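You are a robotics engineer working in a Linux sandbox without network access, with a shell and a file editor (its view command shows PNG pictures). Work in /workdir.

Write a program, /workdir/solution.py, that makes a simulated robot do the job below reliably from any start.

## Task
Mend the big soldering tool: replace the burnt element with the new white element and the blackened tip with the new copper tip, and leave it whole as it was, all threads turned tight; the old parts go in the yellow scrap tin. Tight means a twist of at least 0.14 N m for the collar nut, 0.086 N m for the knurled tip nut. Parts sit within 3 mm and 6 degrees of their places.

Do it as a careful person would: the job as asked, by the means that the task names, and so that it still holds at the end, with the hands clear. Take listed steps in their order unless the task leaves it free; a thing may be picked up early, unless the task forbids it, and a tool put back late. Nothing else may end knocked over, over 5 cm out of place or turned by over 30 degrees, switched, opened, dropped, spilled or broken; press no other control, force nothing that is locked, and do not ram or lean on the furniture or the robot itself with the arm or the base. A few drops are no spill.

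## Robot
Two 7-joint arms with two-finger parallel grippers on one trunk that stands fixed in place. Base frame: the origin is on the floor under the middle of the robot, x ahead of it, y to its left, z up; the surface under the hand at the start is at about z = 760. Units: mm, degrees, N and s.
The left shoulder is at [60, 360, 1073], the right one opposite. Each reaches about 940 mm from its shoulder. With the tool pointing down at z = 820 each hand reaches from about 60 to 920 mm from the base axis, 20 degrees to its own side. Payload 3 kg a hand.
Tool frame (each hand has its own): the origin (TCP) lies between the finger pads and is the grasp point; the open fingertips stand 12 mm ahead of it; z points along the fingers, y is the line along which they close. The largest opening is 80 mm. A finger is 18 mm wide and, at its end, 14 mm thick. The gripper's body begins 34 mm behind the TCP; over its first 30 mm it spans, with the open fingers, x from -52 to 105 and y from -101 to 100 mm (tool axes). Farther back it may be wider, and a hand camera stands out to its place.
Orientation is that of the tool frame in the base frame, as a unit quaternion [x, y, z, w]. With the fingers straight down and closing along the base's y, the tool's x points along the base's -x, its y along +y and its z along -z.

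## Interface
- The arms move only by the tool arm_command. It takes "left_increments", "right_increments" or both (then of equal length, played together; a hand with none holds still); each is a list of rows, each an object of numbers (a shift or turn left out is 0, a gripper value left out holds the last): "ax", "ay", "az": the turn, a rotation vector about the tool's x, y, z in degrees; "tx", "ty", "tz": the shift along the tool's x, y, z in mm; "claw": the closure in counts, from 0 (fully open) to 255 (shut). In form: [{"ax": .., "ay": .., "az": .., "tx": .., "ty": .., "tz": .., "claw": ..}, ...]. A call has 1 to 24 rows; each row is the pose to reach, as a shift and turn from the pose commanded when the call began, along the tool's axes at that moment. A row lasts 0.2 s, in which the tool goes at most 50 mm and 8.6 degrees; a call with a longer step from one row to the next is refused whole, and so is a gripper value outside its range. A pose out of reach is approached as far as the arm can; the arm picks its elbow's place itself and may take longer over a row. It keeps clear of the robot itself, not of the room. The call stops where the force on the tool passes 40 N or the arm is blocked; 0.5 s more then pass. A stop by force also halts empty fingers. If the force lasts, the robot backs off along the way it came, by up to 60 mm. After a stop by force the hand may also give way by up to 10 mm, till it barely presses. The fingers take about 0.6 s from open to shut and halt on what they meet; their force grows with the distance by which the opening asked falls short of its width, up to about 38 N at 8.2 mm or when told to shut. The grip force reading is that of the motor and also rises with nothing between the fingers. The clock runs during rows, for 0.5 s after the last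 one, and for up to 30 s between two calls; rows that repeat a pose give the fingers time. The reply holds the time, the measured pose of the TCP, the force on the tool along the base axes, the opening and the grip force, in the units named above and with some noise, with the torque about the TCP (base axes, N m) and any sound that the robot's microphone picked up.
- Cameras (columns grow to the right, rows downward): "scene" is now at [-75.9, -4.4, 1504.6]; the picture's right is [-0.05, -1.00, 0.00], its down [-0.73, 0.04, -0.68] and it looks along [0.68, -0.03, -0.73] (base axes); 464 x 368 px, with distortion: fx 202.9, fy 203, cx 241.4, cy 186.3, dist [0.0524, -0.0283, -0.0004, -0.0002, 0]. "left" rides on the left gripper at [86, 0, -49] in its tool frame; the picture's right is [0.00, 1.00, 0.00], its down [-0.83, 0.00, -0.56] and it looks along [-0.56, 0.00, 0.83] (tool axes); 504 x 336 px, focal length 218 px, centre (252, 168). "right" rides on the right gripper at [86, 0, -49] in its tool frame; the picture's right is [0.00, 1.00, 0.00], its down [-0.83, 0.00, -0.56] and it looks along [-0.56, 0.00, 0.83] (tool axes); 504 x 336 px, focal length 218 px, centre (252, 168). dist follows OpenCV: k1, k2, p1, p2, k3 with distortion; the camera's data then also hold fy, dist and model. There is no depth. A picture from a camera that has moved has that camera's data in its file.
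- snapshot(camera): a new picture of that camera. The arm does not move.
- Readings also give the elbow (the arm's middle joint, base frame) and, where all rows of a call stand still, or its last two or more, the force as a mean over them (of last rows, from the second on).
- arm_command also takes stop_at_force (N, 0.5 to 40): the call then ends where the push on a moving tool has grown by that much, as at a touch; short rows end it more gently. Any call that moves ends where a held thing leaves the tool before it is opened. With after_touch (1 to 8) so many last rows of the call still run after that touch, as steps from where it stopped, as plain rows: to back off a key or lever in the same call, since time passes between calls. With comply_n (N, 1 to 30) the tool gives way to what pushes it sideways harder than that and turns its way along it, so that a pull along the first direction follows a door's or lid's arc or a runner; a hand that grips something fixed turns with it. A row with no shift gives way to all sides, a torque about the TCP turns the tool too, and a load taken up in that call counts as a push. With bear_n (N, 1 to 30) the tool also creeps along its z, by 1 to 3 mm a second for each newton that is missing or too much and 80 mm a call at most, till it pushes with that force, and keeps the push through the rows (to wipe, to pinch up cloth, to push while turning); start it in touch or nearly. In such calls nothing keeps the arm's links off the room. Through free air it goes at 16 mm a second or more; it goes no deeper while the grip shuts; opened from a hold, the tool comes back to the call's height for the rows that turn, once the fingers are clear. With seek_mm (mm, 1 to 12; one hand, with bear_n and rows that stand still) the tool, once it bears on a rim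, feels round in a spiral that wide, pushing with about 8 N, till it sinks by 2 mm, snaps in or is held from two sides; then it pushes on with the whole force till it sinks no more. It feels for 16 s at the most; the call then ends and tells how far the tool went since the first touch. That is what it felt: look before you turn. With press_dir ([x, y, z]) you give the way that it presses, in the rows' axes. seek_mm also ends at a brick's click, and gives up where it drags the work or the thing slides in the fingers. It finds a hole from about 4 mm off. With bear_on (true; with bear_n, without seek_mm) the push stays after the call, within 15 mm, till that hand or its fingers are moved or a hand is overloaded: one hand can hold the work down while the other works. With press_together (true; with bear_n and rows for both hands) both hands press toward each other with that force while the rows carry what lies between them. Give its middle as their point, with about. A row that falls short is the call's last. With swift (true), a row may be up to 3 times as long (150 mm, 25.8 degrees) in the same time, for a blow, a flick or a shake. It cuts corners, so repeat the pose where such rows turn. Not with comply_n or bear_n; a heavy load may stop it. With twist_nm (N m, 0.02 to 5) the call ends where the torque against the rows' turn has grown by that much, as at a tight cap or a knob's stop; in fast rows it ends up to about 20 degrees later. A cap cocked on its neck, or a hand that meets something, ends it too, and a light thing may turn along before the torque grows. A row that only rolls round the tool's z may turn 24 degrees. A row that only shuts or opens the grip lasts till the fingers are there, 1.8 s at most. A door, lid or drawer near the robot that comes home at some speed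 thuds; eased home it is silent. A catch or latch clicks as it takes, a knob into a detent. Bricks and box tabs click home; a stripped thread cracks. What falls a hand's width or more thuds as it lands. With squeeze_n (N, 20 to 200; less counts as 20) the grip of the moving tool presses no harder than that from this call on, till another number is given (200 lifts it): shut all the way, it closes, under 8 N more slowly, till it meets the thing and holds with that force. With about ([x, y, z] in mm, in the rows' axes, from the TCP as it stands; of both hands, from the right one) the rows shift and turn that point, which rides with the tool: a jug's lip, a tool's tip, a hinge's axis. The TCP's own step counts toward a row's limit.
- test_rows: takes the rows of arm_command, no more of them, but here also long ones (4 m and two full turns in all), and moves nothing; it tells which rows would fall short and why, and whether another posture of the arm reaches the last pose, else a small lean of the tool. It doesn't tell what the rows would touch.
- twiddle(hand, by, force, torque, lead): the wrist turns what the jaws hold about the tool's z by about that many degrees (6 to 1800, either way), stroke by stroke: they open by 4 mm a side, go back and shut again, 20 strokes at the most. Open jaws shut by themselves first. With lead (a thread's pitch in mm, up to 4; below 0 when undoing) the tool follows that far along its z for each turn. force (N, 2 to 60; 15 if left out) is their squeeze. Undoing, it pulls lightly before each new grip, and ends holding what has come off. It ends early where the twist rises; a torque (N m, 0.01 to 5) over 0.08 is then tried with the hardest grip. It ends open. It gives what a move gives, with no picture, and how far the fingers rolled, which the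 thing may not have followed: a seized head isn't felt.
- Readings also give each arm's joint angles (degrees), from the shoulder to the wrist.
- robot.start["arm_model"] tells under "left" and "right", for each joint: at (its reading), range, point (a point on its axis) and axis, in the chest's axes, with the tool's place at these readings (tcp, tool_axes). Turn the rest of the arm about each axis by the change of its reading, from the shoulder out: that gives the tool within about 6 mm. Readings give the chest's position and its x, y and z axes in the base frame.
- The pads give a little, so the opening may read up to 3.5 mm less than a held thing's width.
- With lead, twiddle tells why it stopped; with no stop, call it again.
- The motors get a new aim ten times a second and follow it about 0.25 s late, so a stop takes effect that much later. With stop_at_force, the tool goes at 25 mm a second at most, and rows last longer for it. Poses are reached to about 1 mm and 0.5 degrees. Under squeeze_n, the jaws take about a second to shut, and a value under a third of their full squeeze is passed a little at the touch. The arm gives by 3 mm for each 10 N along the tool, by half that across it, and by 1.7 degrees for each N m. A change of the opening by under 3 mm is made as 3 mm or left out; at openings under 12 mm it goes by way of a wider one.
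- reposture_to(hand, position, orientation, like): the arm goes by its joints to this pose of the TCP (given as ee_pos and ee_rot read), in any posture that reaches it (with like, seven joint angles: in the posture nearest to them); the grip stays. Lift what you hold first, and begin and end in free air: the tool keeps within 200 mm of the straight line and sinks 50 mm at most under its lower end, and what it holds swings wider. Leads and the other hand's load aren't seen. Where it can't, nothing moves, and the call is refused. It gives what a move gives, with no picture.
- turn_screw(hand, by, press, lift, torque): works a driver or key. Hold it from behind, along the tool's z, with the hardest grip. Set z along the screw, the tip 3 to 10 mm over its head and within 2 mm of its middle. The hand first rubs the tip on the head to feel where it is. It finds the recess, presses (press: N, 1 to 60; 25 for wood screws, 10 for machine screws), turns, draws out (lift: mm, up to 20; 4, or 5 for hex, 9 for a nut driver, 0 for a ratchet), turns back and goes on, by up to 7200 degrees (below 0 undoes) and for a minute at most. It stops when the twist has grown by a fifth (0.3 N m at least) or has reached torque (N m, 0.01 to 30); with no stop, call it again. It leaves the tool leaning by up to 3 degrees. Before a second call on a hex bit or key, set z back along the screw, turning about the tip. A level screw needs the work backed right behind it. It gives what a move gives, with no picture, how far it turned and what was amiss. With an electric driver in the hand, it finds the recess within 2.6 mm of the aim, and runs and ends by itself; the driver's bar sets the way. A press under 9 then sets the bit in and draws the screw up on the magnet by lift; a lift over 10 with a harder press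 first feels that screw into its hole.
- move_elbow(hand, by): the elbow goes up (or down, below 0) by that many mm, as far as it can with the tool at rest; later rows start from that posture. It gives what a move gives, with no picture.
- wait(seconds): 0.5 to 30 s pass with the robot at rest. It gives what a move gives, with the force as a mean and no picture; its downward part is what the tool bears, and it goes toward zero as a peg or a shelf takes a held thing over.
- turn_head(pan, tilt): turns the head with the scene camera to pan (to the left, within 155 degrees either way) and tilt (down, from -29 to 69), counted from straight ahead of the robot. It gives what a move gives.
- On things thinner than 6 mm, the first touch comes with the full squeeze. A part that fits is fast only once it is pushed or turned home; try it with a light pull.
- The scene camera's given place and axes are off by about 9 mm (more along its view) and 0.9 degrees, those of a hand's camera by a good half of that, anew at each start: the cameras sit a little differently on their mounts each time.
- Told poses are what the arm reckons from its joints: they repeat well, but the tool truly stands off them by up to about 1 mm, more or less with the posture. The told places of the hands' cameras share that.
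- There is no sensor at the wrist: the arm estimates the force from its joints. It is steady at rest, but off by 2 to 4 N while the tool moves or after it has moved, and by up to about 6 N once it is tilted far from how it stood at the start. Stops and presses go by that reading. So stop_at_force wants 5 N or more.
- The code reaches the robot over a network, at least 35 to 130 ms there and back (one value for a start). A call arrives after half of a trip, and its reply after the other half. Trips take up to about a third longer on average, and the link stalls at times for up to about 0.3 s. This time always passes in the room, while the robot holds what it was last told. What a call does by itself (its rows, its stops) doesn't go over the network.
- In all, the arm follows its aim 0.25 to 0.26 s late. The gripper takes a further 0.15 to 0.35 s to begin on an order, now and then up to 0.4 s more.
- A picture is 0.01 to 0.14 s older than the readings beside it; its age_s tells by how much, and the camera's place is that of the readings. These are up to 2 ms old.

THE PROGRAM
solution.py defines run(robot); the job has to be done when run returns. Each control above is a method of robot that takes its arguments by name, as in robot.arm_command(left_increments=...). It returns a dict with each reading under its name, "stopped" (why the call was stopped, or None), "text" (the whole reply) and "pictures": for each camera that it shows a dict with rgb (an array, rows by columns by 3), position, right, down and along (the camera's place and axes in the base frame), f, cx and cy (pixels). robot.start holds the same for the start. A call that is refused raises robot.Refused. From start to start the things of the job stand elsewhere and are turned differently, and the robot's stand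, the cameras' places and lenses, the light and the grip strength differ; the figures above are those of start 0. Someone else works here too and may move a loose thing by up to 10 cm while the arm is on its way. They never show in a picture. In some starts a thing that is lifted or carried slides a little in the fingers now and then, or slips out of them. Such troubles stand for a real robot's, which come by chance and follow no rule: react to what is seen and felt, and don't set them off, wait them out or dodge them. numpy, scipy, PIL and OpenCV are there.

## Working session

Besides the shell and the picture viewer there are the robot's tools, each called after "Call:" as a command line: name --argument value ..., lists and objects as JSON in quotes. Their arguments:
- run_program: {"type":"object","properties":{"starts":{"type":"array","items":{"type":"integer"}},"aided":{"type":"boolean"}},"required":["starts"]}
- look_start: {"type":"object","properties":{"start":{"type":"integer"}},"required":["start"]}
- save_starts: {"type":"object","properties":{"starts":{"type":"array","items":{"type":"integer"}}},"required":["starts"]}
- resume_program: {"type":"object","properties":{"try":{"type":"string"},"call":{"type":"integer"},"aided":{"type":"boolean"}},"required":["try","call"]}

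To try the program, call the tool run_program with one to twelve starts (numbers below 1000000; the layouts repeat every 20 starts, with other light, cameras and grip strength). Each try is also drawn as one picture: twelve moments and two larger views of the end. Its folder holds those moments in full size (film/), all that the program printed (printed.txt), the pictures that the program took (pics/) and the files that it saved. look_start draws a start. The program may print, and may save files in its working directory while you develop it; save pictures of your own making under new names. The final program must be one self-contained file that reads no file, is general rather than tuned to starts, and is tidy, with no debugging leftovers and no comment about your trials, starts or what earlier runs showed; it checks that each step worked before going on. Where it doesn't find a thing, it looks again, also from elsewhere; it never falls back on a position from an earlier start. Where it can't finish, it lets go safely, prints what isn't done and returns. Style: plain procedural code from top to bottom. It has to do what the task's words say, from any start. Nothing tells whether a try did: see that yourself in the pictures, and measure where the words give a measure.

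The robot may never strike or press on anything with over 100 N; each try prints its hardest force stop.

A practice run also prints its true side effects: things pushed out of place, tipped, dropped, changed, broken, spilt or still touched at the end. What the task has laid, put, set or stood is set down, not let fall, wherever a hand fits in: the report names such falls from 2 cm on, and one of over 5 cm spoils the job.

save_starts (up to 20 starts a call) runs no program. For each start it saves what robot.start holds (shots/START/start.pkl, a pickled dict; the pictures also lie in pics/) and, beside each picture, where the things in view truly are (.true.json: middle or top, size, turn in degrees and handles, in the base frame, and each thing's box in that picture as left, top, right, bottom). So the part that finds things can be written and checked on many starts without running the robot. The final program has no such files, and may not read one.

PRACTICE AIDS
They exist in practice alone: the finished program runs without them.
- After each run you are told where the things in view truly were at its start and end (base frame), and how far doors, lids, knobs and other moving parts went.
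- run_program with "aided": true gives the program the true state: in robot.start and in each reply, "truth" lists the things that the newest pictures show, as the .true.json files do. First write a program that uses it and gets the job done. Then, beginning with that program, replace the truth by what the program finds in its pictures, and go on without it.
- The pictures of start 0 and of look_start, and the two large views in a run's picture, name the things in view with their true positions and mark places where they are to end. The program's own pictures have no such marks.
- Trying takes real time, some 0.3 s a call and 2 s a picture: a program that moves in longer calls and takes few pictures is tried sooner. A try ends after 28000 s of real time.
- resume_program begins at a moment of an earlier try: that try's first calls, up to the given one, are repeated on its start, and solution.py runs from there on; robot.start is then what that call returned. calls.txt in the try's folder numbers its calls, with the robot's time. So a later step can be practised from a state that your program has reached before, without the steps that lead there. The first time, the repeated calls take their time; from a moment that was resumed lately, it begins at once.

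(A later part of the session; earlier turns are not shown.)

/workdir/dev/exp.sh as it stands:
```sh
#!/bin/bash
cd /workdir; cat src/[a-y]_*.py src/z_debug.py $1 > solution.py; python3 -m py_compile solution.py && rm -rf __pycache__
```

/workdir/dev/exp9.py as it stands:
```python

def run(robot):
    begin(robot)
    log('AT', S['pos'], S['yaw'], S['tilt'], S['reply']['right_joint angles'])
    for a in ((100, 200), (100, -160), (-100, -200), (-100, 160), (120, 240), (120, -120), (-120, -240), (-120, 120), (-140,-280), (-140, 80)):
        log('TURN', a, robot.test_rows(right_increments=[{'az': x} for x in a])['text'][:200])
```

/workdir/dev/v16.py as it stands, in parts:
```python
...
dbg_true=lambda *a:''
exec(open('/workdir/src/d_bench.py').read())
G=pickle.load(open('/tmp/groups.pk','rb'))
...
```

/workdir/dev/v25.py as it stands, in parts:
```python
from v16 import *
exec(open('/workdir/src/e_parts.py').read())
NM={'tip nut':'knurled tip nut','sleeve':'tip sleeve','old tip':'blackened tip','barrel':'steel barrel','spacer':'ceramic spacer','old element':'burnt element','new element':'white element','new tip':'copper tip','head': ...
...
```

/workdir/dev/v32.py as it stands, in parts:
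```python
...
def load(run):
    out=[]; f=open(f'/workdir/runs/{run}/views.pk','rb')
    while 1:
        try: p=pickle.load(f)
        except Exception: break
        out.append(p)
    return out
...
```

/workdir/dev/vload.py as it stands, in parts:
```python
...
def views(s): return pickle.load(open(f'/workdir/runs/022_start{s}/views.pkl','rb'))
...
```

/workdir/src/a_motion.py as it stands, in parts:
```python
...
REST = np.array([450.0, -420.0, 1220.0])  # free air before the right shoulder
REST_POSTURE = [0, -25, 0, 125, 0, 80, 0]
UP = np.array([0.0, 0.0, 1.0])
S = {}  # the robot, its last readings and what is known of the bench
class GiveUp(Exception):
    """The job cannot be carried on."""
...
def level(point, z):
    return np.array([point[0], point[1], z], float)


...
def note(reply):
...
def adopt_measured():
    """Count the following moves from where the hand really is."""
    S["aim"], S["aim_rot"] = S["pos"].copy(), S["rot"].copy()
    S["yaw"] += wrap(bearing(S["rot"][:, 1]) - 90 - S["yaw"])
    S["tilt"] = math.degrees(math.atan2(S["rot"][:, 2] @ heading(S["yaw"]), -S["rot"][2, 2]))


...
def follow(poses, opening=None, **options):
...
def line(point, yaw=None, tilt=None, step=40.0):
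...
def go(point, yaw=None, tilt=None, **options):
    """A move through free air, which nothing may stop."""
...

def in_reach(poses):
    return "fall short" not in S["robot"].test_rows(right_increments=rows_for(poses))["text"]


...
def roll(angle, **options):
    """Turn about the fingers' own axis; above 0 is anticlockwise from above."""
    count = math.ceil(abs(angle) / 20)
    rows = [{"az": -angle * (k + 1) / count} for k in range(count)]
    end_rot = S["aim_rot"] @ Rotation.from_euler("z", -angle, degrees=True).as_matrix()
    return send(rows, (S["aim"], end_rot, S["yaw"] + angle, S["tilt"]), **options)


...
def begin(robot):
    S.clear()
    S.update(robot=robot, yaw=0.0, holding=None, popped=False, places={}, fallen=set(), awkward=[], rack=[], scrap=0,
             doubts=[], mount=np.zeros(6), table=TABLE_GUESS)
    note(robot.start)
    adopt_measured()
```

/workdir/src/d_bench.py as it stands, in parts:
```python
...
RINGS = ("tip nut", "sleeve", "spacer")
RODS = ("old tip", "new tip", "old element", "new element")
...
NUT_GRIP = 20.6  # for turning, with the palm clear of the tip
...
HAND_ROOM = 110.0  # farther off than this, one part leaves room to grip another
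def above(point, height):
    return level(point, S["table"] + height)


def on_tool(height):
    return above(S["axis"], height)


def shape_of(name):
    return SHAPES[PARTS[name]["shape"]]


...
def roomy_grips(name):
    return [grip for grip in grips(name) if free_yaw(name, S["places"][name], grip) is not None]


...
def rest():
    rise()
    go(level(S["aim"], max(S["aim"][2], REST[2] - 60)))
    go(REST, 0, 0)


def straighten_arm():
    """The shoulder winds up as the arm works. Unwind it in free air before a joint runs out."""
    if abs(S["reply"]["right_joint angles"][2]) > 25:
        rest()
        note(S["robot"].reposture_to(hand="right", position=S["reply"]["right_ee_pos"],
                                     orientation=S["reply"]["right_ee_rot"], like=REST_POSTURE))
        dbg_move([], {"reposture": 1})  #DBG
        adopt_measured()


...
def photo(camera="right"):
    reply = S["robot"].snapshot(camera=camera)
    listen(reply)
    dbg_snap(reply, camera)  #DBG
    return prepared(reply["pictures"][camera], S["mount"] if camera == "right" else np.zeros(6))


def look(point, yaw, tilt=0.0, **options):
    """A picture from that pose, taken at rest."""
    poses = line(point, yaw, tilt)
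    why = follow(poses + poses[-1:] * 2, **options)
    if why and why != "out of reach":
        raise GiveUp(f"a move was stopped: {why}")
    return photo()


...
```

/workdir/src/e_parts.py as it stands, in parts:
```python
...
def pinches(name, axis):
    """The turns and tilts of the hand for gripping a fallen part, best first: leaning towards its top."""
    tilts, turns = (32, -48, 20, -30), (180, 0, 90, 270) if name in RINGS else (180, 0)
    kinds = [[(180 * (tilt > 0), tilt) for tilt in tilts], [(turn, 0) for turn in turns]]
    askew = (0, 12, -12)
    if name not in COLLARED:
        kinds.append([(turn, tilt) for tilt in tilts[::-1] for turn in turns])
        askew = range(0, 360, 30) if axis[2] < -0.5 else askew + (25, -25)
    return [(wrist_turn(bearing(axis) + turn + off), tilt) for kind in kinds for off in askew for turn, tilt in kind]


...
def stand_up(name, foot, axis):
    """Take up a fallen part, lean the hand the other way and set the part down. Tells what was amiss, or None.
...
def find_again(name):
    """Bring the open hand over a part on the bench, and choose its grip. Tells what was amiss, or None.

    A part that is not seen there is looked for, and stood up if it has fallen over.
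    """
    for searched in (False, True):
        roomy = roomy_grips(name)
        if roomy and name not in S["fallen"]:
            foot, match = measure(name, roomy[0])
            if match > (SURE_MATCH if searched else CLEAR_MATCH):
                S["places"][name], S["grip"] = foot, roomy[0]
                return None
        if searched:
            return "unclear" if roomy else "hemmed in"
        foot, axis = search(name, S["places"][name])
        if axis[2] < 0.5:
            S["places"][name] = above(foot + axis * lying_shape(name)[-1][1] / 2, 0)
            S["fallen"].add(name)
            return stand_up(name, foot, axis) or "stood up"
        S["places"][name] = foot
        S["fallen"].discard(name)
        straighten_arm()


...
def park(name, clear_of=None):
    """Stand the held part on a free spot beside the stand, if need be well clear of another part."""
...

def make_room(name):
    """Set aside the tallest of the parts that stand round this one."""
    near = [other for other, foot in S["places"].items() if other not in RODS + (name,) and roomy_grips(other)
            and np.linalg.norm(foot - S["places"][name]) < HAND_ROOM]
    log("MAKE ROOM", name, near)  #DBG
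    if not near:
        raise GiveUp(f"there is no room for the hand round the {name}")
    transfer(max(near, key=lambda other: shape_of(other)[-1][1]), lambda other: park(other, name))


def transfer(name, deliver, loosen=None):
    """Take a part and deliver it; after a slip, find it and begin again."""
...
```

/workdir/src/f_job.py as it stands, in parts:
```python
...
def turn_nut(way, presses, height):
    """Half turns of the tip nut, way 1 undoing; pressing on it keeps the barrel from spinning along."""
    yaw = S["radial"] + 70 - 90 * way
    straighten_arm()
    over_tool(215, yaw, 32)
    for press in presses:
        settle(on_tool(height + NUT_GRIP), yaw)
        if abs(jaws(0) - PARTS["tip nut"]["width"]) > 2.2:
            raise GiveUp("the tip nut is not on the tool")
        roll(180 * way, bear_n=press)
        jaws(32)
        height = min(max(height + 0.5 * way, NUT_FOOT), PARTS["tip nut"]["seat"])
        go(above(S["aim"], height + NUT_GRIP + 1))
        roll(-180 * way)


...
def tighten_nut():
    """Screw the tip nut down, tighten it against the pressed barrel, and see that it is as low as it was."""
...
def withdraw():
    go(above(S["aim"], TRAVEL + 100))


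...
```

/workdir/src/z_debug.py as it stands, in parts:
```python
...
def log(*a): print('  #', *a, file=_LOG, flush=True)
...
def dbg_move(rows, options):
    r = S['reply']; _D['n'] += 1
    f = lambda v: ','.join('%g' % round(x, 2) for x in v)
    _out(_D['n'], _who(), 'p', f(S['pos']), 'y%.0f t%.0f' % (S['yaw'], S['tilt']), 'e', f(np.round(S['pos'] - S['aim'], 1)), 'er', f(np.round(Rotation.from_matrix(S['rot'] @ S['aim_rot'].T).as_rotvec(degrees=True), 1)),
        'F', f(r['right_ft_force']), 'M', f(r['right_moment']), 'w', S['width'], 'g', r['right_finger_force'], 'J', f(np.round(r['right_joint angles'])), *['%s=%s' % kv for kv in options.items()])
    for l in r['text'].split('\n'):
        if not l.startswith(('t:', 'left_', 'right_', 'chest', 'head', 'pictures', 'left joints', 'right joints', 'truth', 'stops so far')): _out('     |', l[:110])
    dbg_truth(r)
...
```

Call:
run_program --starts '[293,288,283,280,262,265]' --aided true

```text
start 293: the program ran to its end; ended at 2249 s after 1237 calls; force stops 1, the hardest at 40 N; side effects: none; picture: runs/059_start293/film.png
truly, at the start (base frame, mm): steel barrel middle [566.0, -71.0, 907.0], turned -135.0 degrees; vented heat shield middle [566.0, -71.0, 894.0], turned -135.0 degrees; copper tip middle [686.0, 7.0, 790.0], turned 45.0 degrees; tip sleeve middle [566.0, -71.0, 949.0], turned -135.0 degrees; white element middle [658.0, -21.0, 793.0], turned 45.0 degrees; collar nut middle [566.0, -71.0, 867.0], turned -135.0 degrees; knurled tip nut middle [566.0, -71.0, 936.0], turned -135.0 degrees; blackened tip middle [566.0, -71.0, 951.0], turned -135.0 degrees; scrap top [631.0, 90.0, 764.0], turned -135.0 degrees; soldering tool leaflet middle [691.0, -234.0, 888.0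], turned -135.0 degrees; dispenser cold tap lever middle [902.0, -19.0, 1021.0], turned to -0.0 degrees (shut 0.0, open 25.0)
truly, at the end (base frame, mm): steel barrel middle [565.0, -70.0, 907.0], turned -87.0 degrees; vented heat shield middle [565.0, -71.0, 894.0], turned 56.0 degrees; copper tip middle [686.0, 7.0, 790.0], turned 45.0 degrees; tip sleeve middle [565.0, -70.0, 949.0], turned -132.0 degrees; white element middle [658.0, -21.0, 793.0], turned 45.0 degrees; collar nut middle [566.0, -71.0, 867.0], turned -135.0 degrees; knurled tip nut middle [565.0, -70.0, 936.0], turned 177.0 degrees; blackened tip middle [565.0, -71.0, 951.0], turned -124.0 degrees; scrap top [631.0, 90.0, 764.0], turned -135.0 degrees; soldering tool leaflet middle [691.0, -234.0, 888.0], turned -135.0 degrees; dispenser cold tap lever middle [902.0, -19.0, 1021.0], turned to -0.0 degrees (shut 0.0, open 25.0); yellow scrap tin middle [631.0, 90.0, 771.0], turned -135.0 degrees; dispenser hot tap lever middle [980.0, 59.0, 1021.0], turned to -0.0 degrees (shut 0.0, open 25.0)
truly, parts that move: dispenser cold tap lever turns from 0 (shut) to 25 (open) degrees: -0 at the start, -0 to -0 on the way, -0 at the end; dispenser hot tap lever turns from 0 (shut) to 25 (open) degrees: -0 at the start, -0 to -0 on the way, -0 at the end

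start 288: the program ran to its end; ended at 704 s after 412 calls; force stops 0; side effects: none; picture: runs/059_start288/film.png
truly, at the start (base frame, mm): steel barrel middle [450.0, -150.0, 907.0], turned -90.0 degrees; vented heat shield middle [450.0, -150.0, 894.0], turned -90.0 degrees; copper tip middle [480.0, -10.0, 790.0], turned 90.0 degrees; tip sleeve middle [450.0, -150.0, 949.0], turned -90.0 degrees; white element middle [480.0, -50.0, 793.0], turned 90.0 degrees; collar nut middle [450.0, -150.0, 867.0], turned -90.0 degrees; knurled tip nut middle [450.0, -150.0, 936.0], turned -90.0 degrees; blackened tip middle [450.0, -150.0, 951.0], turned -90.0 degrees; scrap top [421.0, 60.0, 764.0], turned 89.0 degrees; dispenser cold tap lever middle [651.0, 125.0, 1021.0], turned to -0.0 degrees (shut 0.0, open 25.0); dispenser hot tap lever middle [651.0, 235.0, 1021.0], turned to -0.0 degrees (shut 0.0, open 25.0); yellow scrap tin middle [421.0, 60.0, 771.0], turned 89.0 degrees; soldering tool leaflet middle [654.0, -177.0, 888.0], turned -90.0 degrees
truly, at the end (base frame, mm): steel barrel middle [450.0, -149.0, 907.0], turned -71.0 degrees; vented heat shield middle [450.0, -150.0, 894.0], turned -72.0 degrees; copper tip middle [480.0, -10.0, 790.0], turned 90.0 degrees; tip sleeve middle [387.0, -153.0, 769.0], turned -105.0 degrees; white element middle [480.0, -50.0, 793.0], turned 90.0 degrees; collar nut middle [450.0, -150.0, 867.0], turned -90.0 degrees; knurled tip nut middle [464.0, -329.0, 768.0], turned 80.0 degrees; blackened tip middle [451.0, -149.0, 951.0], turned -74.0 degrees; scrap top [421.0, 60.0, 764.0], turned 89.0 degrees; soldering tool leaflet middle [654.0, -177.0, 888.0], turned -90.0 degrees;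 yellow scrap tin middle [421.0, 60.0, 771.0], turned 89.0 degrees; dispenser hot tap lever middle [651.0, 235.0, 1021.0], turned to -0.0 degrees (shut 0.0, open 25.0); dispenser cold tap lever middle [651.0, 125.0, 1021.0], turned to -0.0 degrees (shut 0.0, open 25.0)
truly, parts that move: dispenser cold tap lever turns from 0 (shut) to 25 (open) degrees: -0 at the start, -0 to -0 on the way, -0 at the end; dispenser hot tap lever turns from 0 (shut) to 25 (open) degrees: -0 at the start, -0 to -0 on the way, -0 at the end

start 283: the program ran to its end; ended at 820 s after 474 calls; force stops 0; side effects: none; picture: runs/059_start283/film.png
truly, at the start (base frame, mm): steel barrel middle [636.0, -141.0, 907.0], turned -135.0 degrees; vented heat shield middle [636.0, -141.0, 894.0], turned -135.0 degrees; copper tip middle [757.0, -64.0, 790.0], turned 45.0 degrees; tip sleeve middle [636.0, -141.0, 949.0], turned -135.0 degrees; white element middle [728.0, -92.0, 793.0], turned 45.0 degrees; collar nut middle [636.0, -141.0, 867.0], turned -135.0 degrees; knurled tip nut middle [636.0, -141.0, 936.0], turned -135.0 degrees; blackened tip middle [636.0, -141.0, 951.0], turned -135.0 degrees; scrap top [701.0, 20.0, 764.0], turned -135.0 degrees; yellow scrap tin middle [701.0, 20.0, 771.0], turned -135.0 degrees
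truly, at the end (base frame, mm): steel barrel middle [637.0, -142.0, 907.0], turned -121.0 degrees; vented heat shield middle [637.0, -141.0, 894.0], turned -122.0 degrees; copper tip middle [757.0, -64.0, 790.0], turned 45.0 degrees; tip sleeve middle [555.0, -243.0, 769.0], turned -152.0 degrees; white element middle [728.0, -92.0, 793.0], turned 45.0 degrees; collar nut middle [636.0, -141.0, 867.0], turned -135.0 degrees; knurled tip nut middle [533.0, -286.0, 768.0], turned -169.0 degrees; blackened tip middle [637.0, -141.0, 951.0], turned -121.0 degrees; scrap top [701.0, 20.0, 764.0], turned -135.0 degrees; soldering tool leaflet middle [761.0, -305.0, 888.0], turned -135.0 degrees; yellow scrap tin middle [701.0, 20.0, 771.0], turned -135.0 degrees
truly, parts that move: dispenser cold tap lever turns from 0 (shut) to 25 (open) degrees: -0 at the start, -0 to -0 on the way, -0 at the end; dispenser hot tap lever turns from 0 (shut) to 25 (open) degrees: -0 at the start, -0 to -0 on the way, -0 at the end

start 280: the program ran to its end; ended at 2072 s after 1170 calls; force stops 1, the hardest at 44 N; side effects: none; picture: runs/059_start280/film.png
truly, at the start (base frame, mm): steel barrel middle [566.0, -141.0, 907.0], turned -135.0 degrees; vented heat shield middle [566.0, -141.0, 894.0], turned -135.0 degrees; copper tip middle [686.0, -64.0, 790.0], turned 45.0 degrees; tip sleeve middle [566.0, -141.0, 949.0], turned -135.0 degrees; white element middle [658.0, -92.0, 793.0], turned 45.0 degrees; collar nut middle [566.0, -141.0, 867.0], turned -135.0 degrees; knurled tip nut middle [566.0, -141.0, 936.0], turned -135.0 degrees; blackened tip middle [566.0, -141.0, 951.0], turned -135.0 degrees; scrap top [534.0, -53.0, 764.0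], turned 58.0 degrees; dispenser cold tap lever middle [902.0, -89.0, 1021.0], turned to -0.0 degrees (shut 0.0, open 25.0); soldering tool leaflet middle [691.0, -305.0, 888.0], turned -135.0 degrees; dispenser hot tap lever middle [980.0, -11.0, 1021.0], turned to -0.0 degrees (shut 0.0, open 25.0)
truly, at the end (base frame, mm): steel barrel middle [566.0, -141.0, 907.0], turned -17.0 degrees; vented heat shield middle [565.0, -141.0, 894.0], turned 26.0 degrees; copper tip middle [686.0, -64.0, 790.0], turned 45.0 degrees; tip sleeve middle [567.0, -141.0, 949.0], turned 29.0 degrees; white element middle [658.0, -92.0, 793.0], turned 45.0 degrees; collar nut middle [566.0, -141.0, 867.0], turned -135.0 degrees; knurled tip nut middle [566.0, -141.0, 936.0], turned -98.0 degrees; blackened tip middle [566.0, -141.0, 951.0], turned -18.0 degrees; scrap top [534.0, -53.0, 764.0], turned 58.0 degrees; soldering tool leaflet middle [691.0, -305.0, 888.0], turned -135.0 degrees; dispenser cold tap lever middle [902.0, -89.0, 1021.0], turned to -0.0 degrees (shut 0.0, open 25.0); yellow scrap tin middle [534.0, -53.0, 771.0], turned 58.0 degrees; dispenser hot tap lever middle [980.0, -11.0, 1021.0], turned to -0.0 degrees (shut 0.0, open 25.0)
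truly, parts that move: dispenser cold tap lever turns from 0 (shut) to 25 (open) degrees: -0 at the start, -0 to -0 on the way, -0 at the end; dispenser hot tap lever turns from 0 (shut) to 25 (open) degrees: -0 at the start, -0 to -0 on the way, -0 at the end

start 262: the program ran to its end; ended at 1116 s after 642 calls; force stops 0; side effects: none; picture: runs/059_start262/film.png
truly, at the start (base frame, mm): steel barrel middle [450.0, -50.0, 907.0], turned -90.0 degrees; vented heat shield middle [450.0, -50.0, 894.0], turned -90.0 degrees; copper tip middle [480.0, 90.0, 790.0], turned 90.0 degrees; tip sleeve middle [450.0, -50.0, 949.0], turned -90.0 degrees; white element middle [480.0, 50.0, 793.0], turned 90.0 degrees; collar nut middle [450.0, -50.0, 867.0], turned -90.0 degrees; knurled tip nut middle [450.0, -50.0, 936.0], turned -90.0 degrees; blackened tip middle [450.0, -50.0, 951.0], turned -90.0 degrees; scrap top [409.0, 143.0, 764.0], turned -96.0 degrees; dispenser cold tap lever middle [651.0, 225.0, 1021.0], turned to -0.0 degrees (shut 0.0, open 25.0); dispenser hot tap lever middle [651.0, 335.0, 1021.0], turned to -0.0 degrees (shut 0.0, open 25.0); soldering tool leaflet middle [654.0, -77.0, 888.0], turned -90.0 degrees; white water dispenser middle [768.0, 280.0, 1056.0], turned 90.0 degrees; yellow scrap tin middle [409.0, 143.0, 771.0], turned -96.0 degrees
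truly, at the end (base frame, mm): steel barrel middle [451.0, -50.0, 907.0], turned -67.0 degrees; vented heat shield middle [450.0, -50.0, 894.0], turned -68.0 degrees; copper tip middle [480.0, 90.0, 790.0], turned 90.0 degrees; tip sleeve middle [464.0, -180.0, 769.0], turned -32.0 degrees; white element middle [480.0, 50.0, 793.0], turned 90.0 degrees; collar nut middle [450.0, -50.0, 867.0], turned -90.0 degrees; knurled tip nut middle [465.0, -230.0, 768.0], turned 37.0 degrees; blackened tip middle [451.0, -50.0, 951.0], turned 62.0 degrees; scrap top [409.0, 143.0, 764.0], turned -96.0 degrees; soldering tool leaflet middle [654.0, -77.0, 888.0], turned -90.0 degrees; dispenser hot tap lever middle [651.0, 335.0, 1021.0], turned to -0.0 degrees (shut 0.0, open 25.0); dispenser cold tap lever middle [651.0, 225.0, 1021.0], turned to -0.0 degrees (shut 0.0, open 25.0); yellow scrap tin middle [409.0, 143.0, 771.0], turned -96.0 degrees; white water dispenser middle [768.0, 280.0, 1056.0], turned 90.0 degrees
truly, parts that move: dispenser cold tap lever turns from 0 (shut) to 25 (open) degrees: -0 at the start, -0 to -0 on the way, -0 at the end; dispenser hot tap lever turns from 0 (shut) to 25 (open) degrees: -0 at the start, -0 to -0 on the way, -0 at the end

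start 265: the program ran to its end; ended at 729 s after 452 calls; force stops 0; side effects: none; picture: runs/059_start265/film.png
truly, at the start (base frame, mm): steel barrel middle [530.0, -35.0, 907.0], turned -135.0 degrees; vented heat shield middle [530.0, -35.0, 894.0], turned -135.0 degrees; copper tip middle [651.0, 42.0, 790.0], turned 45.0 degrees; tip sleeve middle [530.0, -35.0, 949.0], turned -135.0 degrees; white element middle [622.0, 14.0, 793.0], turned 45.0 degrees; collar nut middle [530.0, -35.0, 867.0], turned -135.0 degrees; knurled tip nut middle [530.0, -35.0, 936.0], turned -135.0 degrees; blackened tip middle [530.0, -35.0, 951.0], turned -135.0 degrees; scrap top [523.0, 74.0, 764.0], turned -174.0 degrees; soldering tool leaflet middle [655.0, -198.0, 888.0], turned -135.0 degrees; black plant pot middle [940.0, -378.0, 1025.0], turned 110.0 degrees; black plant pot middle [940.0, -378.0, 1015.0], turned 80.0 degrees; black plant pot middle [940.0, -378.0, 1006.0], turned 50.0 degrees; black plant pot middle [940.0, -378.0, 996.0], turned 110.0 degrees; black plant pot middle [940.0, -378.0, 986.0], turned 80.0 degrees; black plant pot middle [940.0, -378.0, 976.0], turned 50.0 degrees
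truly, at the end (base frame, mm): 
truly, parts that move: dispenser cold tap lever turns from 0 (shut) to 25 (open) degrees: -0 at the start, -0 to -0 on the way, -0 at the end; dispenser hot tap lever turns from 0 (shut) to 25 (open) degrees: -0 at the start, -0 to -0 on the way, -0 at the end
```

```bash
cd /workdir; for r in 288 283 262 265; do echo == $r; grep -nE "TEST|RESULT|SEARCH|INSPECT|PINCH|STOOD|FLANGE|MAKE ROOM|STUCK|DROPPED|MISSED|GIVEUP|Error|GiveUp:|out of reach|REAL" runs/059_start$r/log.txt | tail -9 | cut -c1-170; done; for r in 293 280; do echo == $r; grep -nE "RESULT|FLANGE|passed its limit" runs/059_start$r/log.txt | cut -c1-140; done
```

```text
== 288
554:  # STOOD sleeve 16.8 16.3 [ 342.1 -211.1] 148 -48 true [ 0.6  0.1 -0.7] yaw -107 tilt 12
584:  # SEARCH sleeve [ 345.4 -213.1  760.3] 0.32
610:  # INSPECT sleeve [ 345.4 -213.1] h90 up 0.52 0.41 [ 345.6 -213.5  777.8] 0/90; true [ 346. -214.  760.] yaw -109 tilt 0
658:  # SEARCH sleeve [ 387.  -152.3  759.5] 0.36
684:  # INSPECT sleeve [ 387.  -152.3] h201 up 0.40 0.38 [ 386.7 -153.   778.4] 0/90; true [ 387. -153.  760.] yaw -105 tilt 0
685:  # MAKE ROOM sleeve []
688:    _lay(name, flip); transfer(name, park); photo(); log('RESULT', name, dbg_true(name, S['places'][name]))
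695:<run_path>.GiveUp: there is no room for the hand round the sleeve
697:  # RESULT sleeve FAILED
== 283
517:  # SEARCH sleeve [ 554.5 -239.8  761.2] 0.32
530:  # INSPECT sleeve [ 554.5 -239.8] h94 up 0.49 0.39 [ 554.8 -240.2  778.3] 0/90; true [ 554. -242.  760.] yaw -152 tilt 0
580:  # RESULT sleeve true [-0.7 -0.5 -0.6] yaw -152 tilt 0
581:  # TEST tip nut 0
618:  # PINCH tip nut 14.5 19.6 179.99999999999997 -48.0 axis -180
630:     | right hand out of reach, approached as far as the arm can: row 5 (row 5: joint 3, 7 at its end (1 is at the sh
640:    _lay(name, flip); transfer(name, park); photo(); log('RESULT', name, dbg_true(name, S['places'][name]))
643:    log('TESTLAY', name, stand_up(name, place + shape_of(name)[-1][1] * UP, -UP))
663:  # RESULT tip nut FAILED
== 262
783:  # SEARCH tip nut [ 463.4 -229.8  760.1] 0.51
796:  # INSPECT tip nut [ 463.4 -229.8] h89 up 0.56 0.33 [ 463.5 -229.7  775.8] 0/90; true [ 464. -229.  760.] yaw 38 tilt 0
844:  # RESULT tip nut true [0.9 0.8 0.6] yaw 37 tilt 0
845:  # TEST sleeve 0
864:     | right hand out of reach, approached as far as the arm can: row 1 (row 1: the arm can't take that pose from thi
867:    _lay(name, flip); transfer(name, park); photo(); log('RESULT', name, dbg_true(name, S['places'][name]))
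870:    log('TESTLAY', name, stand_up(name, place + shape_of(name)[-1][1] * UP, -UP))
884:<run_path>.GiveUp: a move was stopped: out of reach
886:  # RESULT sleeve FAILED
== 265
493:  # SEARCH tip nut [ 418.2 -172.5  760.7] 0.53
509:  # INSPECT tip nut [ 418.2 -172.5] h93 up 0.52 0.30 [ 417.9 -173.1  776.4] 0/90; true(old) [ 414. -173.  760.] yaw 52 tilt 0
555:  # SEARCH sleeve [ 505.6 -150.6  760.2] 0.46
568:  # INSPECT sleeve [ 505.6 -150.6] h128 up 0.54 0.51 [ 505.7 -151.   777.6] 0/90; true(old) [ 504. -151.  760.] yaw 105 tilt 177
588:  # FLANGE 11.8 10.6 true [-0.7  0.6  0.2] yaw 103 tilt 179
592:  # MAKE ROOM sleeve []
595:    _lay(name, flip); transfer(name, park); photo(); log('RESULT', name, dbg_true(name, S['places'][name]))
602:<run_path>.GiveUp: there is no room for the hand round the sleeve
604:  # RESULT sleeve FAILED
== 293
407:  # FLANGE 12.2 10.7 true [-0.5 -0.5  1.1] yaw 20 tilt 180
494:     | stopped in row 11 (right hand): the force on the tool passed its limit at 40 N (the readings are from after th
614:  # RESULT sleeve true [0.1 0.5 1.1] yaw -70 tilt 0
820:  # RESULT tip nut true [-0.1 -0.6  1.1] yaw -9 tilt 0
1070:  # RESULT sleeve true [-0.7  0.4  1.1] yaw -126 tilt 0
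1434:  # RESULT tip nut true [-0.4  0.2  1.1] yaw -152 tilt 0
1697:  # RESULT end []
== 280
421:  # FLANGE 12.0 10.6 true [-0.6  0.7 -1.2] yaw -30 tilt 179
625:  # RESULT sleeve true [-1.8 -0.6 -1.2] yaw -15 tilt 0
818:  # RESULT tip nut true [-0.2 -0.1 -1.2] yaw -56 tilt 0
1012:  # RESULT sleeve true [-1.7  0.1 -1.2] yaw -58 tilt 0
1337:  # RESULT tip nut true [-1.4 -0.  -1.2] yaw -152 tilt 0
1572:     | stopped in row 8 (right hand): the force on the tool passed its limit at 44 N (the readings are from after the
1610:  # RESULT end []
```

```bash
cd /workdir; S() { sed -n "$2p" runs/059_start$1/log.txt | grep -v "^      T" | cut -c1-210 | sed 's/ e [-0-9.,]* er [-0-9.,]*//; s/ M [-0-9.,]*//; s/ F [-0-9.,]*//'; }; echo 283; S 283 606,632; echo 262; S 262 856,865; echo 288; S 288 611,657 | grep -E "#|p " | head -24
```

```text
283
420 <genexpr><lean_in<pinch p 521.7,-275.8,832.4 y180 t-48 w 35.8 g 0.1 J 8,14,3,145,-162,27,-9
421 settle<pinch<stand_up p 522.5,-276.3,812.2 y180 t-48 w 35.8 g 0.0 J 10,17,1,144,-164,29,-7
422 settle<pinch<stand_up p 521.7,-277.1,811.1 y180 t-48 w 35.8 g 0.0 J 11,17,0,144,-162,30,-8
423 settle<pinch<stand_up p 521.7,-277.1,812 y180 t-48 w 35.8 g 0.0 J 10,17,1,144,-163,30,-7
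424 settle<pinch<stand_up p 521.6,-276.6,811.1 y180 t-48 w 35.8 g 0.1 J 10,17,1,144,-163,30,-7
425 touch_down<pinch<stand_up p 521.2,-276.1,787 y180 t-48 w 35.8 g 0.0 J 8,21,3,144,-164,33,-7 stop_at_force=5
426 touch_down<pinch<stand_up p 521.4,-275.9,775.1 y180 t-48 w 35.8 g 0.1 J 4,23,7,143,-164,35,-8 stop_at_force=5
     | stopped in row 11 (right hand): the force on the tool changed by as much as was asked; the commanded pose now 
427 touch_down<pinch<stand_up p 521.1,-275.9,775.1 y180 t-48 w 35.8 g 0.0 J 2,23,8,143,-164,36,-9 stop_at_force=5
     | stopped in row 2 (right hand): the force on the tool changed by as much as was asked; the commanded pose now l
428 jaws<pinch<stand_up p 521.1,-275.9,775.1 y180 t-48 w 19.6 g 38.4 J 2,23,8,143,-164,36,-9
  # PINCH tip nut 14.5 19.6 179.99999999999997 -48.0 axis -180
429 stand_up<_lay<run p 520.6,-276.7,815.2 y180 t-48 w 19.6 g 38.2 J 2,16,8,145,-162,30,-11
430 rise<stand_up<_lay p 521.1,-277.1,890.6 y180 t-48 w 19.6 g 38.0 J 2,4,7,146,-158,19,-16
431 rise<stand_up<_lay p 521.1,-276.7,1035.7 y180 t0 w 19.6 g 37.9 J -92,38,109,134,-39,66,-140
432 lean_in<stand_up<_lay p 520.8,-276.6,1035.3 y66 t0 w 19.6 g 38.5 J -111,20,124,136,-20,57,-41
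433 <genexpr><lean_in<stand_up p 506.3,-165,1036.2 y-69 t0 w 19.6 g 37.7 J -117,10,142,133,-8,55,98
434 <genexpr><lean_in<stand_up p 507.7,-165.7,980.6 y-69 t32 w 19.6 g 37.9 J -114,0,145,133,-30,56,119
     | right hand out of reach, approached as far as the arm can: row 5 (row 5: joint 3, 7 at its end (1 is at the sh
435 rise<lean_in<stand_up p 507.2,-165.4,1035.8 y-69 t0 w 19.6 g 37.9 J -113,10,138,133,-8,56,98
262
599 rest<straighten_arm<pinch p 450.9,-423.7,1218.8 y0 t0 w 26.8 g 0.1 J 36,-37,-33,125,-18,87,9
600 straighten_arm<pinch<stand_up p 451.1,-423.7,1218.9 y0 t0 w 26.8 g 0.1 J -3,-30,-5,126,-2,83,-7 reposture=1
601 jaws<pinch<stand_up p 451,-423.5,1219.1 y0 t0 w 26.8 g 0.0 J -3,-30,-5,126,-2,83,-7
602 <genexpr><lean_in<pinch p 464,-180.7,1035.7 y30 t0 w 26.8 g 0.1 J 13,-16,10,141,4,55,-9
603 <genexpr><lean_in<pinch p 463.4,-180,966.1 y30 t32 w 26.8 g 0.1 J 40,-13,-10,164,33,-3,-33
604 <genexpr><lean_in<pinch p 463,-178.5,831.7 y30 t32 w 26.8 g 0.1 J 164,-24,-138,161,18,-33,-29
605 rise<lean_in<pinch p 462.8,-178.8,890.5 y30 t32 w 26.8 g 0.0 J 140,-10,-114,165,13,-21,-21
606 rise<lean_in<pinch p 462.9,-178.8,903.8 y30 t0 w 26.8 g 0.1 J 110,-5,-87,164,2,-13,-10
     | right hand out of reach, approached as far as the arm can: row 1 (row 1: the arm can't take that pose from thi
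Traceback (most recent call last):
288
354 rest<straighten_arm<find_again p 326.3,-232.2,1160.8 y203 t0 w 26.9 g 0.1 J 1,-52,18,147,14,84,-193
355 rest<straighten_arm<find_again p 414.9,-366.8,1202.9 y58 t0 w 26.9 g 0.1 J -51,-47,34,132,24,90,-84
356 rest<straighten_arm<find_again p 450.3,-419.3,1219.5 y0 t0 w 26.9 g 0.0 J -72,-46,43,124,29,93,-37
357 straighten_arm<find_again<take p 450.5,-419.2,1218.6 y0 t0 w 26.9 g 0.0 J -3,-29,-4,126,-2,84,-6 reposture=1
358 measure<find_again<take p 345.8,-212.6,1035.7 y125 t0 w 26.9 g 0.0 J 36,-40,-9,161,-7,59,-92
359 look<measure<find_again p 346.1,-213.4,936 y125 t0 w 26.9 g 0.0 J 36,-28,-11,169,-8,39,-92
360 snap right look<measure<find_again
  # HIGH sleeve [-0.6 -0.8 -0.5] 0.35 935.1999009428517 124.84831683114001 34.84831683114001
361 measure<find_again<take p 345.9,-213.7,935.6 y35 t0 w 26.9 g 0.1 J 20,-27,8,169,6,39,-12
362 look<measure<find_again p 346.2,-214,814.8 y35 t0 w 26.9 g 0.1 J 17,1,10,169,-1,9,-7
363 snap right look<measure<find_again
  # CLOSE sleeve [ 344.8 -213.9  759. ] [-0.9 -0.7 -1. ] 0.11 true [42.2 60.9  1. ] yaw -105 tilt 0
364 rise<measure<find_again p 344.8,-214.1,1035.6 y35 t0 w 26.9 g 0.0 J 20,-40,8,161,6,59,-12
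365 measure<find_again<take p 345.9,-213.3,1035.5 y125 t0 w 26.9 g 0.0 J 38,-40,-11,160,-8,60,-91
366 look<measure<find_again p 345.9,-213.4,935.9 y125 t0 w 26.9 g 0.0 J 38,-28,-14,168,-10,39,-91
367 snap right look<measure<find_again
  # HIGH sleeve [-7.9  7.4  0.1] 0.04 935.1999009428517 124.84831683114001 34.84831683114001
368 rise<look_all_round<search p 345.6,-213.6,1036.6 y125 t0 w 26.9 g 0.2 J 38,-41,-11,160,-8,60,-91
369 look_all_round<search<find_again p 346.5,-213.1,1036.1 y-22 t0 w 26.9 g 0.1 J 7,-42,20,160,15,61,38
370 look_all_round<search<find_again p 346.1,-213.2,1035.6 y-52 t0 w 26.9 g 0.1 J 1,-43,25,160,20,62,63
371 look<look_all_round<search p 346.1,-212.9,1035.6 y-52 t0 w 26.9 g 0.1 J 1,-43,25,160,20,62,62
372 snap right look<look_all_round<search
373 look<look_all_round<search p 345.8,-213,1036.1 y33 t0 w 26.9 g 0.1 J 20,-40,8,160,6,59,-11
374 snap right look<look_all_round<search
```

```bash
cd /workdir; S() { sed -n "$2p" runs/059_start$1/log.txt | grep -v "^      T" | cut -c1-210 | sed 's/ e [-0-9.,]* er [-0-9.,]*//; s/ M [-0-9.,]*//'; }; echo 293; S 293 486,498; echo 280; S 280 1562,1578
```

```text
293
346 <genexpr><lean_in<pinch p 389.7,-92.7,962.5 y-34 t32 F 2.3,0,1.1 w 28.1 g 0.1 J -14,-26,64,154,-16,34,95
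347 <genexpr><lean_in<pinch p 391.1,-92.8,829.2 y-34 t32 F 0.9,-0.3,1.1 w 28.1 g 0.0 J -58,-33,112,154,-8,13,100
348 settle<pinch<stand_up p 390.6,-92.3,808.6 y-34 t32 F 0.8,0,1 w 28.1 g 0.1 J -63,-36,118,153,-7,10,100
349 settle<pinch<stand_up p 387.7,-93.5,809.9 y-34 t32 F 0.9,0,1.1 w 28.1 g 0.0 J -62,-35,117,154,-7,10,100
350 settle<pinch<stand_up p 388.9,-93,809.8 y-34 t32 F 0.8,0.2,0.5 w 28.1 g 0.0 J -63,-35,118,153,-7,10,99
351 settle<pinch<stand_up p 388,-93.4,809.9 y-34 t32 F 1.1,1.4,0.7 w 28.1 g 0.1 J -63,-35,118,153,-7,11,100
352 touch_down<pinch<stand_up p 388.1,-93.2,785.8 y-34 t32 F 1.3,0.9,-0.2 w 28.1 g 0.1 J -67,-39,124,152,-1,8,98 stop_at_force=5
353 touch_down<pinch<stand_up p 388.1,-93.6,775.1 y-34 t32 F 0.8,1.6,1.5 w 28.1 g 0.1 J -69,-41,126,152,-1,6,98 stop_at_force=5
     | stopped in row 11 (right hand): the force on the tool passed its limit at 40 N (the readings are from after th
354 touch_down<pinch<stand_up p 387.8,-93.3,775 y-34 t32 F 0.9,2,1.5 w 28.1 g 0.1 J -69,-41,126,152,-1,6,98 stop_at_force=5
     | stopped in row 3 (right hand): the force on the tool changed by as much as was asked; the commanded pose now l
355 jaws<pinch<stand_up p 387.9,-93.3,775 y-34 t32 F 1,1.9,1.4 w 11.9 g 25.2 J -69,-41,126,152,-0,6,98
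280
1080 turn_nut<tighten_nut<run p 566.4,-142.3,948.4 y3 t0 F -0.5,2.2,0.3 w 31.7 g 0.1 J 22,10,1,126,-0,45,20
1081 roll<turn_nut<tighten_nut p 566.3,-142.1,948.8 y183 t0 F -0.3,2.4,-1.5 w 31.7 g 0.1 J 6,10,18,125,-4,45,-158
1082 settle<turn_nut<tighten_nut p 566.2,-142,948 y183 t0 F -0.1,2,-1.5 w 31.7 g 0.0 J 6,10,18,125,-4,45,-158
1083 settle<turn_nut<tighten_nut p 567.2,-142,949.6 y183 t0 F -0.9,2.6,-1.5 w 31.7 g 0.1 J 6,10,18,126,-4,45,-157
1084 settle<turn_nut<tighten_nut p 565.8,-142,949.9 y183 t0 F -1.4,1.5,-0.6 w 31.7 g 0.0 J 6,10,18,125,-4,45,-157
1085 settle<turn_nut<tighten_nut p 567,-141.7,949.9 y183 t0 F 0,1.9,0 w 31.7 g 0.0 J 6,10,18,126,-5,45,-156
1086 jaws<turn_nut<tighten_nut p 566.8,-141.5,949.9 y183 t0 F -0.3,2.6,-0.1 w 19.7 g 26.0 J 6,10,18,126,-5,45,-156
1087 roll<turn_nut<tighten_nut p 563.2,-145.5,948.5 y50 t-0 F -2.4,2.3,3.3 w 19.4 g 26.0 J 17,9,6,126,-1,45,-26 bear_n=24
     | stopped in row 8 (right hand): the force on the tool passed its limit at 44 N (the readings are from after the
1088 jaws<turn_nut<tighten_nut p 563.1,-145.6,947.3 y50 t-0 F 0.2,2,0.6 w 32.4 g 0.1 J 17,9,6,126,-1,44,-26
1089 turn_nut<tighten_nut<run p 563.2,-145.5,950.5 y50 t-0 F 0.3,2.7,-0.1 w 32.4 g 0.1 J 17,9,6,126,-1,45,-26
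1090 roll<turn_nut<tighten_nut p 563.2,-145.3,950.3 y230 t-0 F 0.7,2.6,0.3 w 32.4 g 0.1 J 2,10,21,126,-5,45,-203
```

```bash
cd /workdir; python3 - <<'EOF'
def sub(f,a,b):
    s=open(f).read(); assert s.count(a)==1,(f,a,s.count(a)); open(f,'w').write(s.replace(a,b))
e='src/e_parts.py'; d='src/d_bench.py'; j='src/f_job.py'; a='src/a_motion.py'
sub(a,'''def in_reach(poses):
''','''def go_towards(poses, **options):
    """A move through free air, as far as the arm reaches."""
    why = follow(poses, **options)
    if why and why != "out of reach":
        raise GiveUp(f"a move was stopped: {why}")


def in_reach(poses):
''')
sub(d,'''    why = follow(poses + poses[-1:] * 2, **options)
    if why and why != "out of reach":
        raise GiveUp(f"a move was stopped: {why}")
    return photo()
''','''    go_towards(poses + poses[-1:] * 2, **options)
    return photo()
''')
sub(d,'''    go(level(S["aim"], max(S["aim"][2], REST[2] - 60)))
    go(REST, 0, 0)
''','''    go_towards(line(level(S["aim"], max(S["aim"][2], REST[2] - 60))))
    go_towards(line(REST, 0, 0))
''')
sub(d,'''        note(S["robot"].reposture_to(hand="right", position=S["reply"]["right_ee_pos"],
                                     orientation=S["reply"]["right_ee_rot"], like=REST_POSTURE))
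        dbg_move([], {"reposture": 1})  #DBG
        adopt_measured()
''','''        note(S["robot"].reposture_to(hand="right", position=REST.tolist(), orientation=[0, 1, 0, 0], like=REST_POSTURE))
        S["yaw"] = 0.0
        dbg_move([], {"reposture": 1})  #DBG
        adopt_measured()
''')
sub(j,'''        go(above(S["aim"], height + NUT_GRIP + 1))
        roll(-180 * way)
''','''        go(on_tool(height + NUT_GRIP + 1))
        roll(yaw - S["yaw"])
''')
sub(e,'''if axis[2] < -0.5 else''','''if abs(axis[2]) > 0.5 else''')
sub(e,'''    """Set aside the tallest of the parts that stand round this one."""
''','''    """Set aside the tallest of the parts that stand round this one, or fetch it out with a leaning hand."""
''')
sub(e,'''    if not near:
        raise GiveUp(f"there is no room for the hand round the {name}")
    transfer(max(near, key=lambda other: shape_of(other)[-1][1]), lambda other: park(other, name))
''','''    if near:
        transfer(max(near, key=lambda other: shape_of(other)[-1][1]), lambda other: park(other, name))
    elif name not in RINGS or name in S["fallen"] or stand_up(name, S["places"][name], UP) == "hemmed in":
        raise GiveUp(f"there is no room for the hand round the {name}")
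''')
EOF
grep -n "def stand_up" -A38 src/e_parts.py | head -60; grep -n "def transfer" -A36 src/e_parts.py
```

```text
102:def stand_up(name, foot, axis):
103-    """Take up a fallen part, lean the hand the other way and set the part down. Tells what was amiss, or None.
104-
105-    A part on its head comes to lie on its side; one that the hand could not lean to is only laid on a free spot.
106-    """
107-    shape, along = lying_shape(name), LYING[PARTS[name]["shape"]][1]
108-    point = foot + along * axis
109-    trouble = pinch(name, above(point, LOWEST_TCP), axis)
110-    if trouble:
111-        return trouble
112-    dip = -math.degrees(math.asin(axis[2]))
113-    axis = dipping(bearing(axis) + wrap(S["yaw"] - bearing(axis), 90), dip)  # as the jaws have turned it
114-    turn = (90 + dip) * (round(heading(S["yaw"]) @ axis) if dip < 30 else -np.sign(S["tilt"]))
115-    tilt = np.clip(S["tilt"] + turn, *((-48, 32) if name in RINGS else (-75, 45)))
116-    if abs(tilt - S["tilt"]) < (83 if name in RODS else 60):
117-        tilt = S["tilt"]
118-        S["awkward"].append(point)
119-    swing = attitude(S["yaw"], tilt) @ S["rot"].T
120-    middle, axis = swing @ (point + axis * (shape[-1][1] / 2 - along) - S["pos"]), swing @ axis
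121-    under = resting(shape, np.zeros(3), 0, -math.degrees(math.asin(axis[2])))[0][2] + axis[2] * shape[-1][1] / 2
122-    S["held foot"] = attitude(S["yaw"], tilt).T @ (middle - under * UP)
123-    S["grip"] = (max(under - middle[2], LOWEST_TCP), 0.0)
124-    go(S["aim"] + 40 * UP, step=5)
125-    rise()
126-    S["places"].pop(name)
127-    if lean_in(name, landings(name, axis, tilt)) is None:
128-        raise GiveUp(f"there is no room to stand the {name} up")
129-    touch_down(S["aim"][2] - 85)
130-    log("STOOD", name, "%.1f %.1f" % (S["pos"][2] - S["table"], S["grip"][0]), S["pos"][:2], "%.0f %.0f" % (S["yaw"], tilt), dbg_true(name, held_foot()))  #DBG
131-    S["places"][name] = above(held_foot(), 0)
132-    release()
133-    go(S["aim"] + 60 * UP, step=10)
134-    rise()
135-    return None
136-
137-
138-def find_again(name):
139-    """Bring the open hand over a part on the bench, and choose its grip. Tells what was amiss, or None.
140-
387:def transfer(name, deliver, loosen=None):
388-    """Take a part and deliver it; after a slip, find it and begin again."""
389-    troubles = []
390-    for _ in range(12):
391-        try:
392-            troubles.append(take(name))
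393-            if troubles[-1] is None and deliver(name):
394-                return
395-        except Dropped:
396-            log("DROPPED", name, S["pos"], dbg_true(name, S["pos"]))  #DBG
397-            troubles.append("dropped")
398-            if np.linalg.norm((S["pos"] - S["axis"])[:2]) > 12:
399-                S["places"][name] = above(held_foot(), 0)
400-                S["fallen"].add(name)
401-            else:
402-                S["places"].pop(name, None)
403-            jaws(PARTS[name]["width"] + 16)
404-            rise()
405-            if deliver is scrap and more_in_tin():
406-                S["places"].pop(name, None)
407-                return
408-        if troubles[-1] == "hemmed in":
409-            make_room(name)
410-        if troubles[-1] == "stuck" and name not in S["places"]:
411-            if deliver is build_in:  # it has slipped onto its seat, and its thread has caught
412-                S["built in"].add(name)
413-                return
414-            if loosen:
415-                loosen()
416-        if troubles[-2:] == ["missed", "missed"]:
417-            S["places"].setdefault(name, on_tool(0))
418-            S["fallen"].add(name)
419-            S["built in"].discard(name)
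420-    raise GiveUp(f"the {name} could not be moved")
```

```bash
cd /workdir; python3 - <<'EOF'
def sub(f,a,b):
    s=open(f).read(); assert s.count(a)==1,(f,a,s.count(a)); open(f,'w').write(s.replace(a,b))
e='src/e_parts.py'
s=open(e).read(); i=s.index('def make_room'); k=s.index('def transfer')
s=s[:i]+'''def make_room(name):
    """Set aside the tallest of the parts that stand round this one."""
    log("MAKE ROOM", name, neighbours(name))  #DBG
    if not neighbours(name):
        raise GiveUp(f"there is no room for the hand round the {name}")
    transfer(max(neighbours(name), key=lambda other: shape_of(other)[-1][1]), lambda other: park(other, name))


'''+s[k:]
open(e,'w').write(s)
sub(e,'''def find_again(name):
''','''def neighbours(name):
    """The parts that stand in the hand's way round this one and can be set aside."""
    return [other for other, foot in S["places"].items() if other not in RODS + (name,) and roomy_grips(other)
            and np.linalg.norm(foot - S["places"][name]) < HAND_ROOM]


def find_again(name):
''')
sub(e,'''        if searched:
            return "unclear" if roomy else "hemmed in"
''','''        if searched and not roomy and name in RINGS and not neighbours(name):  # a leaning hand may fetch it out
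            return stand_up(name, S["places"][name], UP) or "stood up"
        if searched:
            return "unclear" if roomy else "hemmed in"
''')
import pickle,base64
f=open('runs/059_start288/views.pk','rb')
while 1:
    try: p=pickle.load(f)
    except Exception: break
st={k:v for k,v in p['S'].items() if k not in ('pos','rot','aim','aim_rot','force','width','tilt')}
print(p['n'],st['places'],st['yaw'])
open('dev/exp9.py','w').write('''
import base64
def spot_changes(*a): return []
def run(robot):
    begin(robot)
    S.update(_pickle.loads(base64.b64decode(%r))); S['bare bench'] = []
    adopt_measured(); S['places']['sleeve'] = np.array([387., -152., S['table']])
    transfer('sleeve', build_in); transfer('tip nut', build_in); tighten_nut(); log('RESULT end', S['doubts']); withdraw()
''' % base64.b64encode(pickle.dumps(st)))
EOF
dev/exp.sh dev/exp9.py; tail -6 runs/059_start288/calls.txt; grep -E "^[0-9]+ " runs/059_start288/log.txt | tail -4 | cut -c1-100
```

```text
391 {'new tip': array([479.5       ,  -9.6       , 760.59990094]), 'new element': array([479.7       , -50.4       , 760.29990094]), 'tip nut': array([ 463.65981913, -329.65180791,  760.19990094]), 'sleeve': array([ 345.73310179, -213.18773918,  759.99990094])} 203.32619521324963
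407 695.4 s arm_command
408 695.5 s snapshot
409 698.8 s arm_command
410 698.9 s snapshot
411 699.8 s arm_command
412 703.5 s arm_command
390 look<look_all_round<search p 387.3,-151.5,965.3 y203 t0 e 0.3,0.8,0.1 er 0.2,0,-0.3 F 1.9,-1.8,1
391 snap right look<look_all_round<search
392 rise<look_all_round<search p 387.3,-152,1036.1 y203 t0 e 0.3,0.3,0.9 er 0.2,-0.1,-0.4 F 3.2,-1.8
393 jaws<release<let_go p 387.3,-151.9,1035.7 y203 t0 e 0.3,0.4,0.5 er 0.2,0,-0.4 F 2.8,-1.9,2.9 M 0
```

Call:
resume_program --try "059_start288" --call 411 --aided true

```text
start 288: the program crashed; ended at 746 s after 22 calls; force stops 0; side effects: none; picture: runs/060_start288/film.png
truly, at the start (base frame, mm): steel barrel middle [450.0, -150.0, 907.0], turned -90.0 degrees; vented heat shield middle [450.0, -150.0, 894.0], turned -90.0 degrees; copper tip middle [480.0, -10.0, 790.0], turned 90.0 degrees; tip sleeve middle [450.0, -150.0, 949.0], turned -90.0 degrees; white element middle [480.0, -50.0, 793.0], turned 90.0 degrees; collar nut middle [450.0, -150.0, 867.0], turned -90.0 degrees; knurled tip nut middle [450.0, -150.0, 936.0], turned -90.0 degrees; blackened tip middle [450.0, -150.0, 951.0], turned -90.0 degrees; scrap top [421.0, 60.0, 764.0], turned 89.0 degrees; dispenser cold tap lever middle [651.0, 125.0, 1021.0], turned to -0.0 degrees (shut 0.0, open 25.0); dispenser hot tap lever middle [651.0, 235.0, 1021.0], turned to -0.0 degrees (shut 0.0, open 25.0); yellow scrap tin middle [421.0, 60.0, 771.0], turned 89.0 degrees; soldering tool leaflet middle [654.0, -177.0, 888.0], turned -90.0 degrees
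truly, at the end (base frame, mm): steel barrel middle [450.0, -149.0, 907.0], turned -71.0 degrees; vented heat shield middle [450.0, -150.0, 894.0], turned -72.0 degrees; copper tip middle [480.0, -10.0, 790.0], turned 90.0 degrees; tip sleeve middle [387.0, -153.0, 769.0], turned -105.0 degrees; white element middle [480.0, -50.0, 793.0], turned 90.0 degrees; collar nut middle [450.0, -150.0, 867.0], turned -90.0 degrees; knurled tip nut middle [464.0, -329.0, 768.0], turned 80.0 degrees; blackened tip middle [451.0, -149.0, 951.0], turned -74.0 degrees; scrap top [421.0, 60.0, 764.0], turned 89.0 degrees; soldering tool leaflet middle [654.0, -177.0, 888.0], turned -90.0 degrees; yellow scrap tin middle [421.0, 60.0, 771.0], turned 89.0 degrees; dispenser hot tap lever middle [651.0, 235.0, 1021.0], turned to -0.0 degrees (shut 0.0, open 25.0); dispenser cold tap lever middle [651.0, 125.0, 1021.0], turned to -0.0 degrees (shut 0.0, open 25.0)
truly, parts that move: dispenser cold tap lever turns from 0 (shut) to 25 (open) degrees: -0 at the start, -0 to -0 on the way, -0 at the end; dispenser hot tap lever turns from 0 (shut) to 25 (open) degrees: -0 at the start, -0 to -0 on the way, -0 at the end
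Traceback (most recent call last):
  File "solution.py", line 1637, in run
    transfer('sleeve', build_in); transfer('tip nut', build_in); tighten_nut(); log('RESULT end', S['doubts']); withdraw()
    ~~~~~~~~^^^^^^^^^^^^^^^^^^^^
  File "solution.py", line 1327, in transfer
    make_room(name)
    ~~~~~~~~~^^^^^^
  File "solution.py", line 1301, in make_room
    raise GiveUp(f"there is no room for the hand round the {name}")
<run_path>.GiveUp: there is no room for the hand round the sleeve
```

```bash
cd /workdir; grep -nE "TEST|RESULT|SEARCH|INSPECT|PINCH|STOOD|FLANGE|MAKE ROOM|STUCK|DROPPED|MISSED|GIVEUP|Error|GiveUp:|out of reach|BUILT|NUT|CLOSE|repost" runs/060_start288/log.txt | cut -c1-200
```

```text
18:  # SEARCH sleeve [ 386.8 -152.9  759.8] 0.31
37:  # INSPECT sleeve [ 386.8 -152.9] h200 up 0.35 0.31 [ 387.1 -153.   778.2] 0/90; true [ 387. -153.  760.] yaw -105 tilt 0
40:  # MAKE ROOM sleeve []
```

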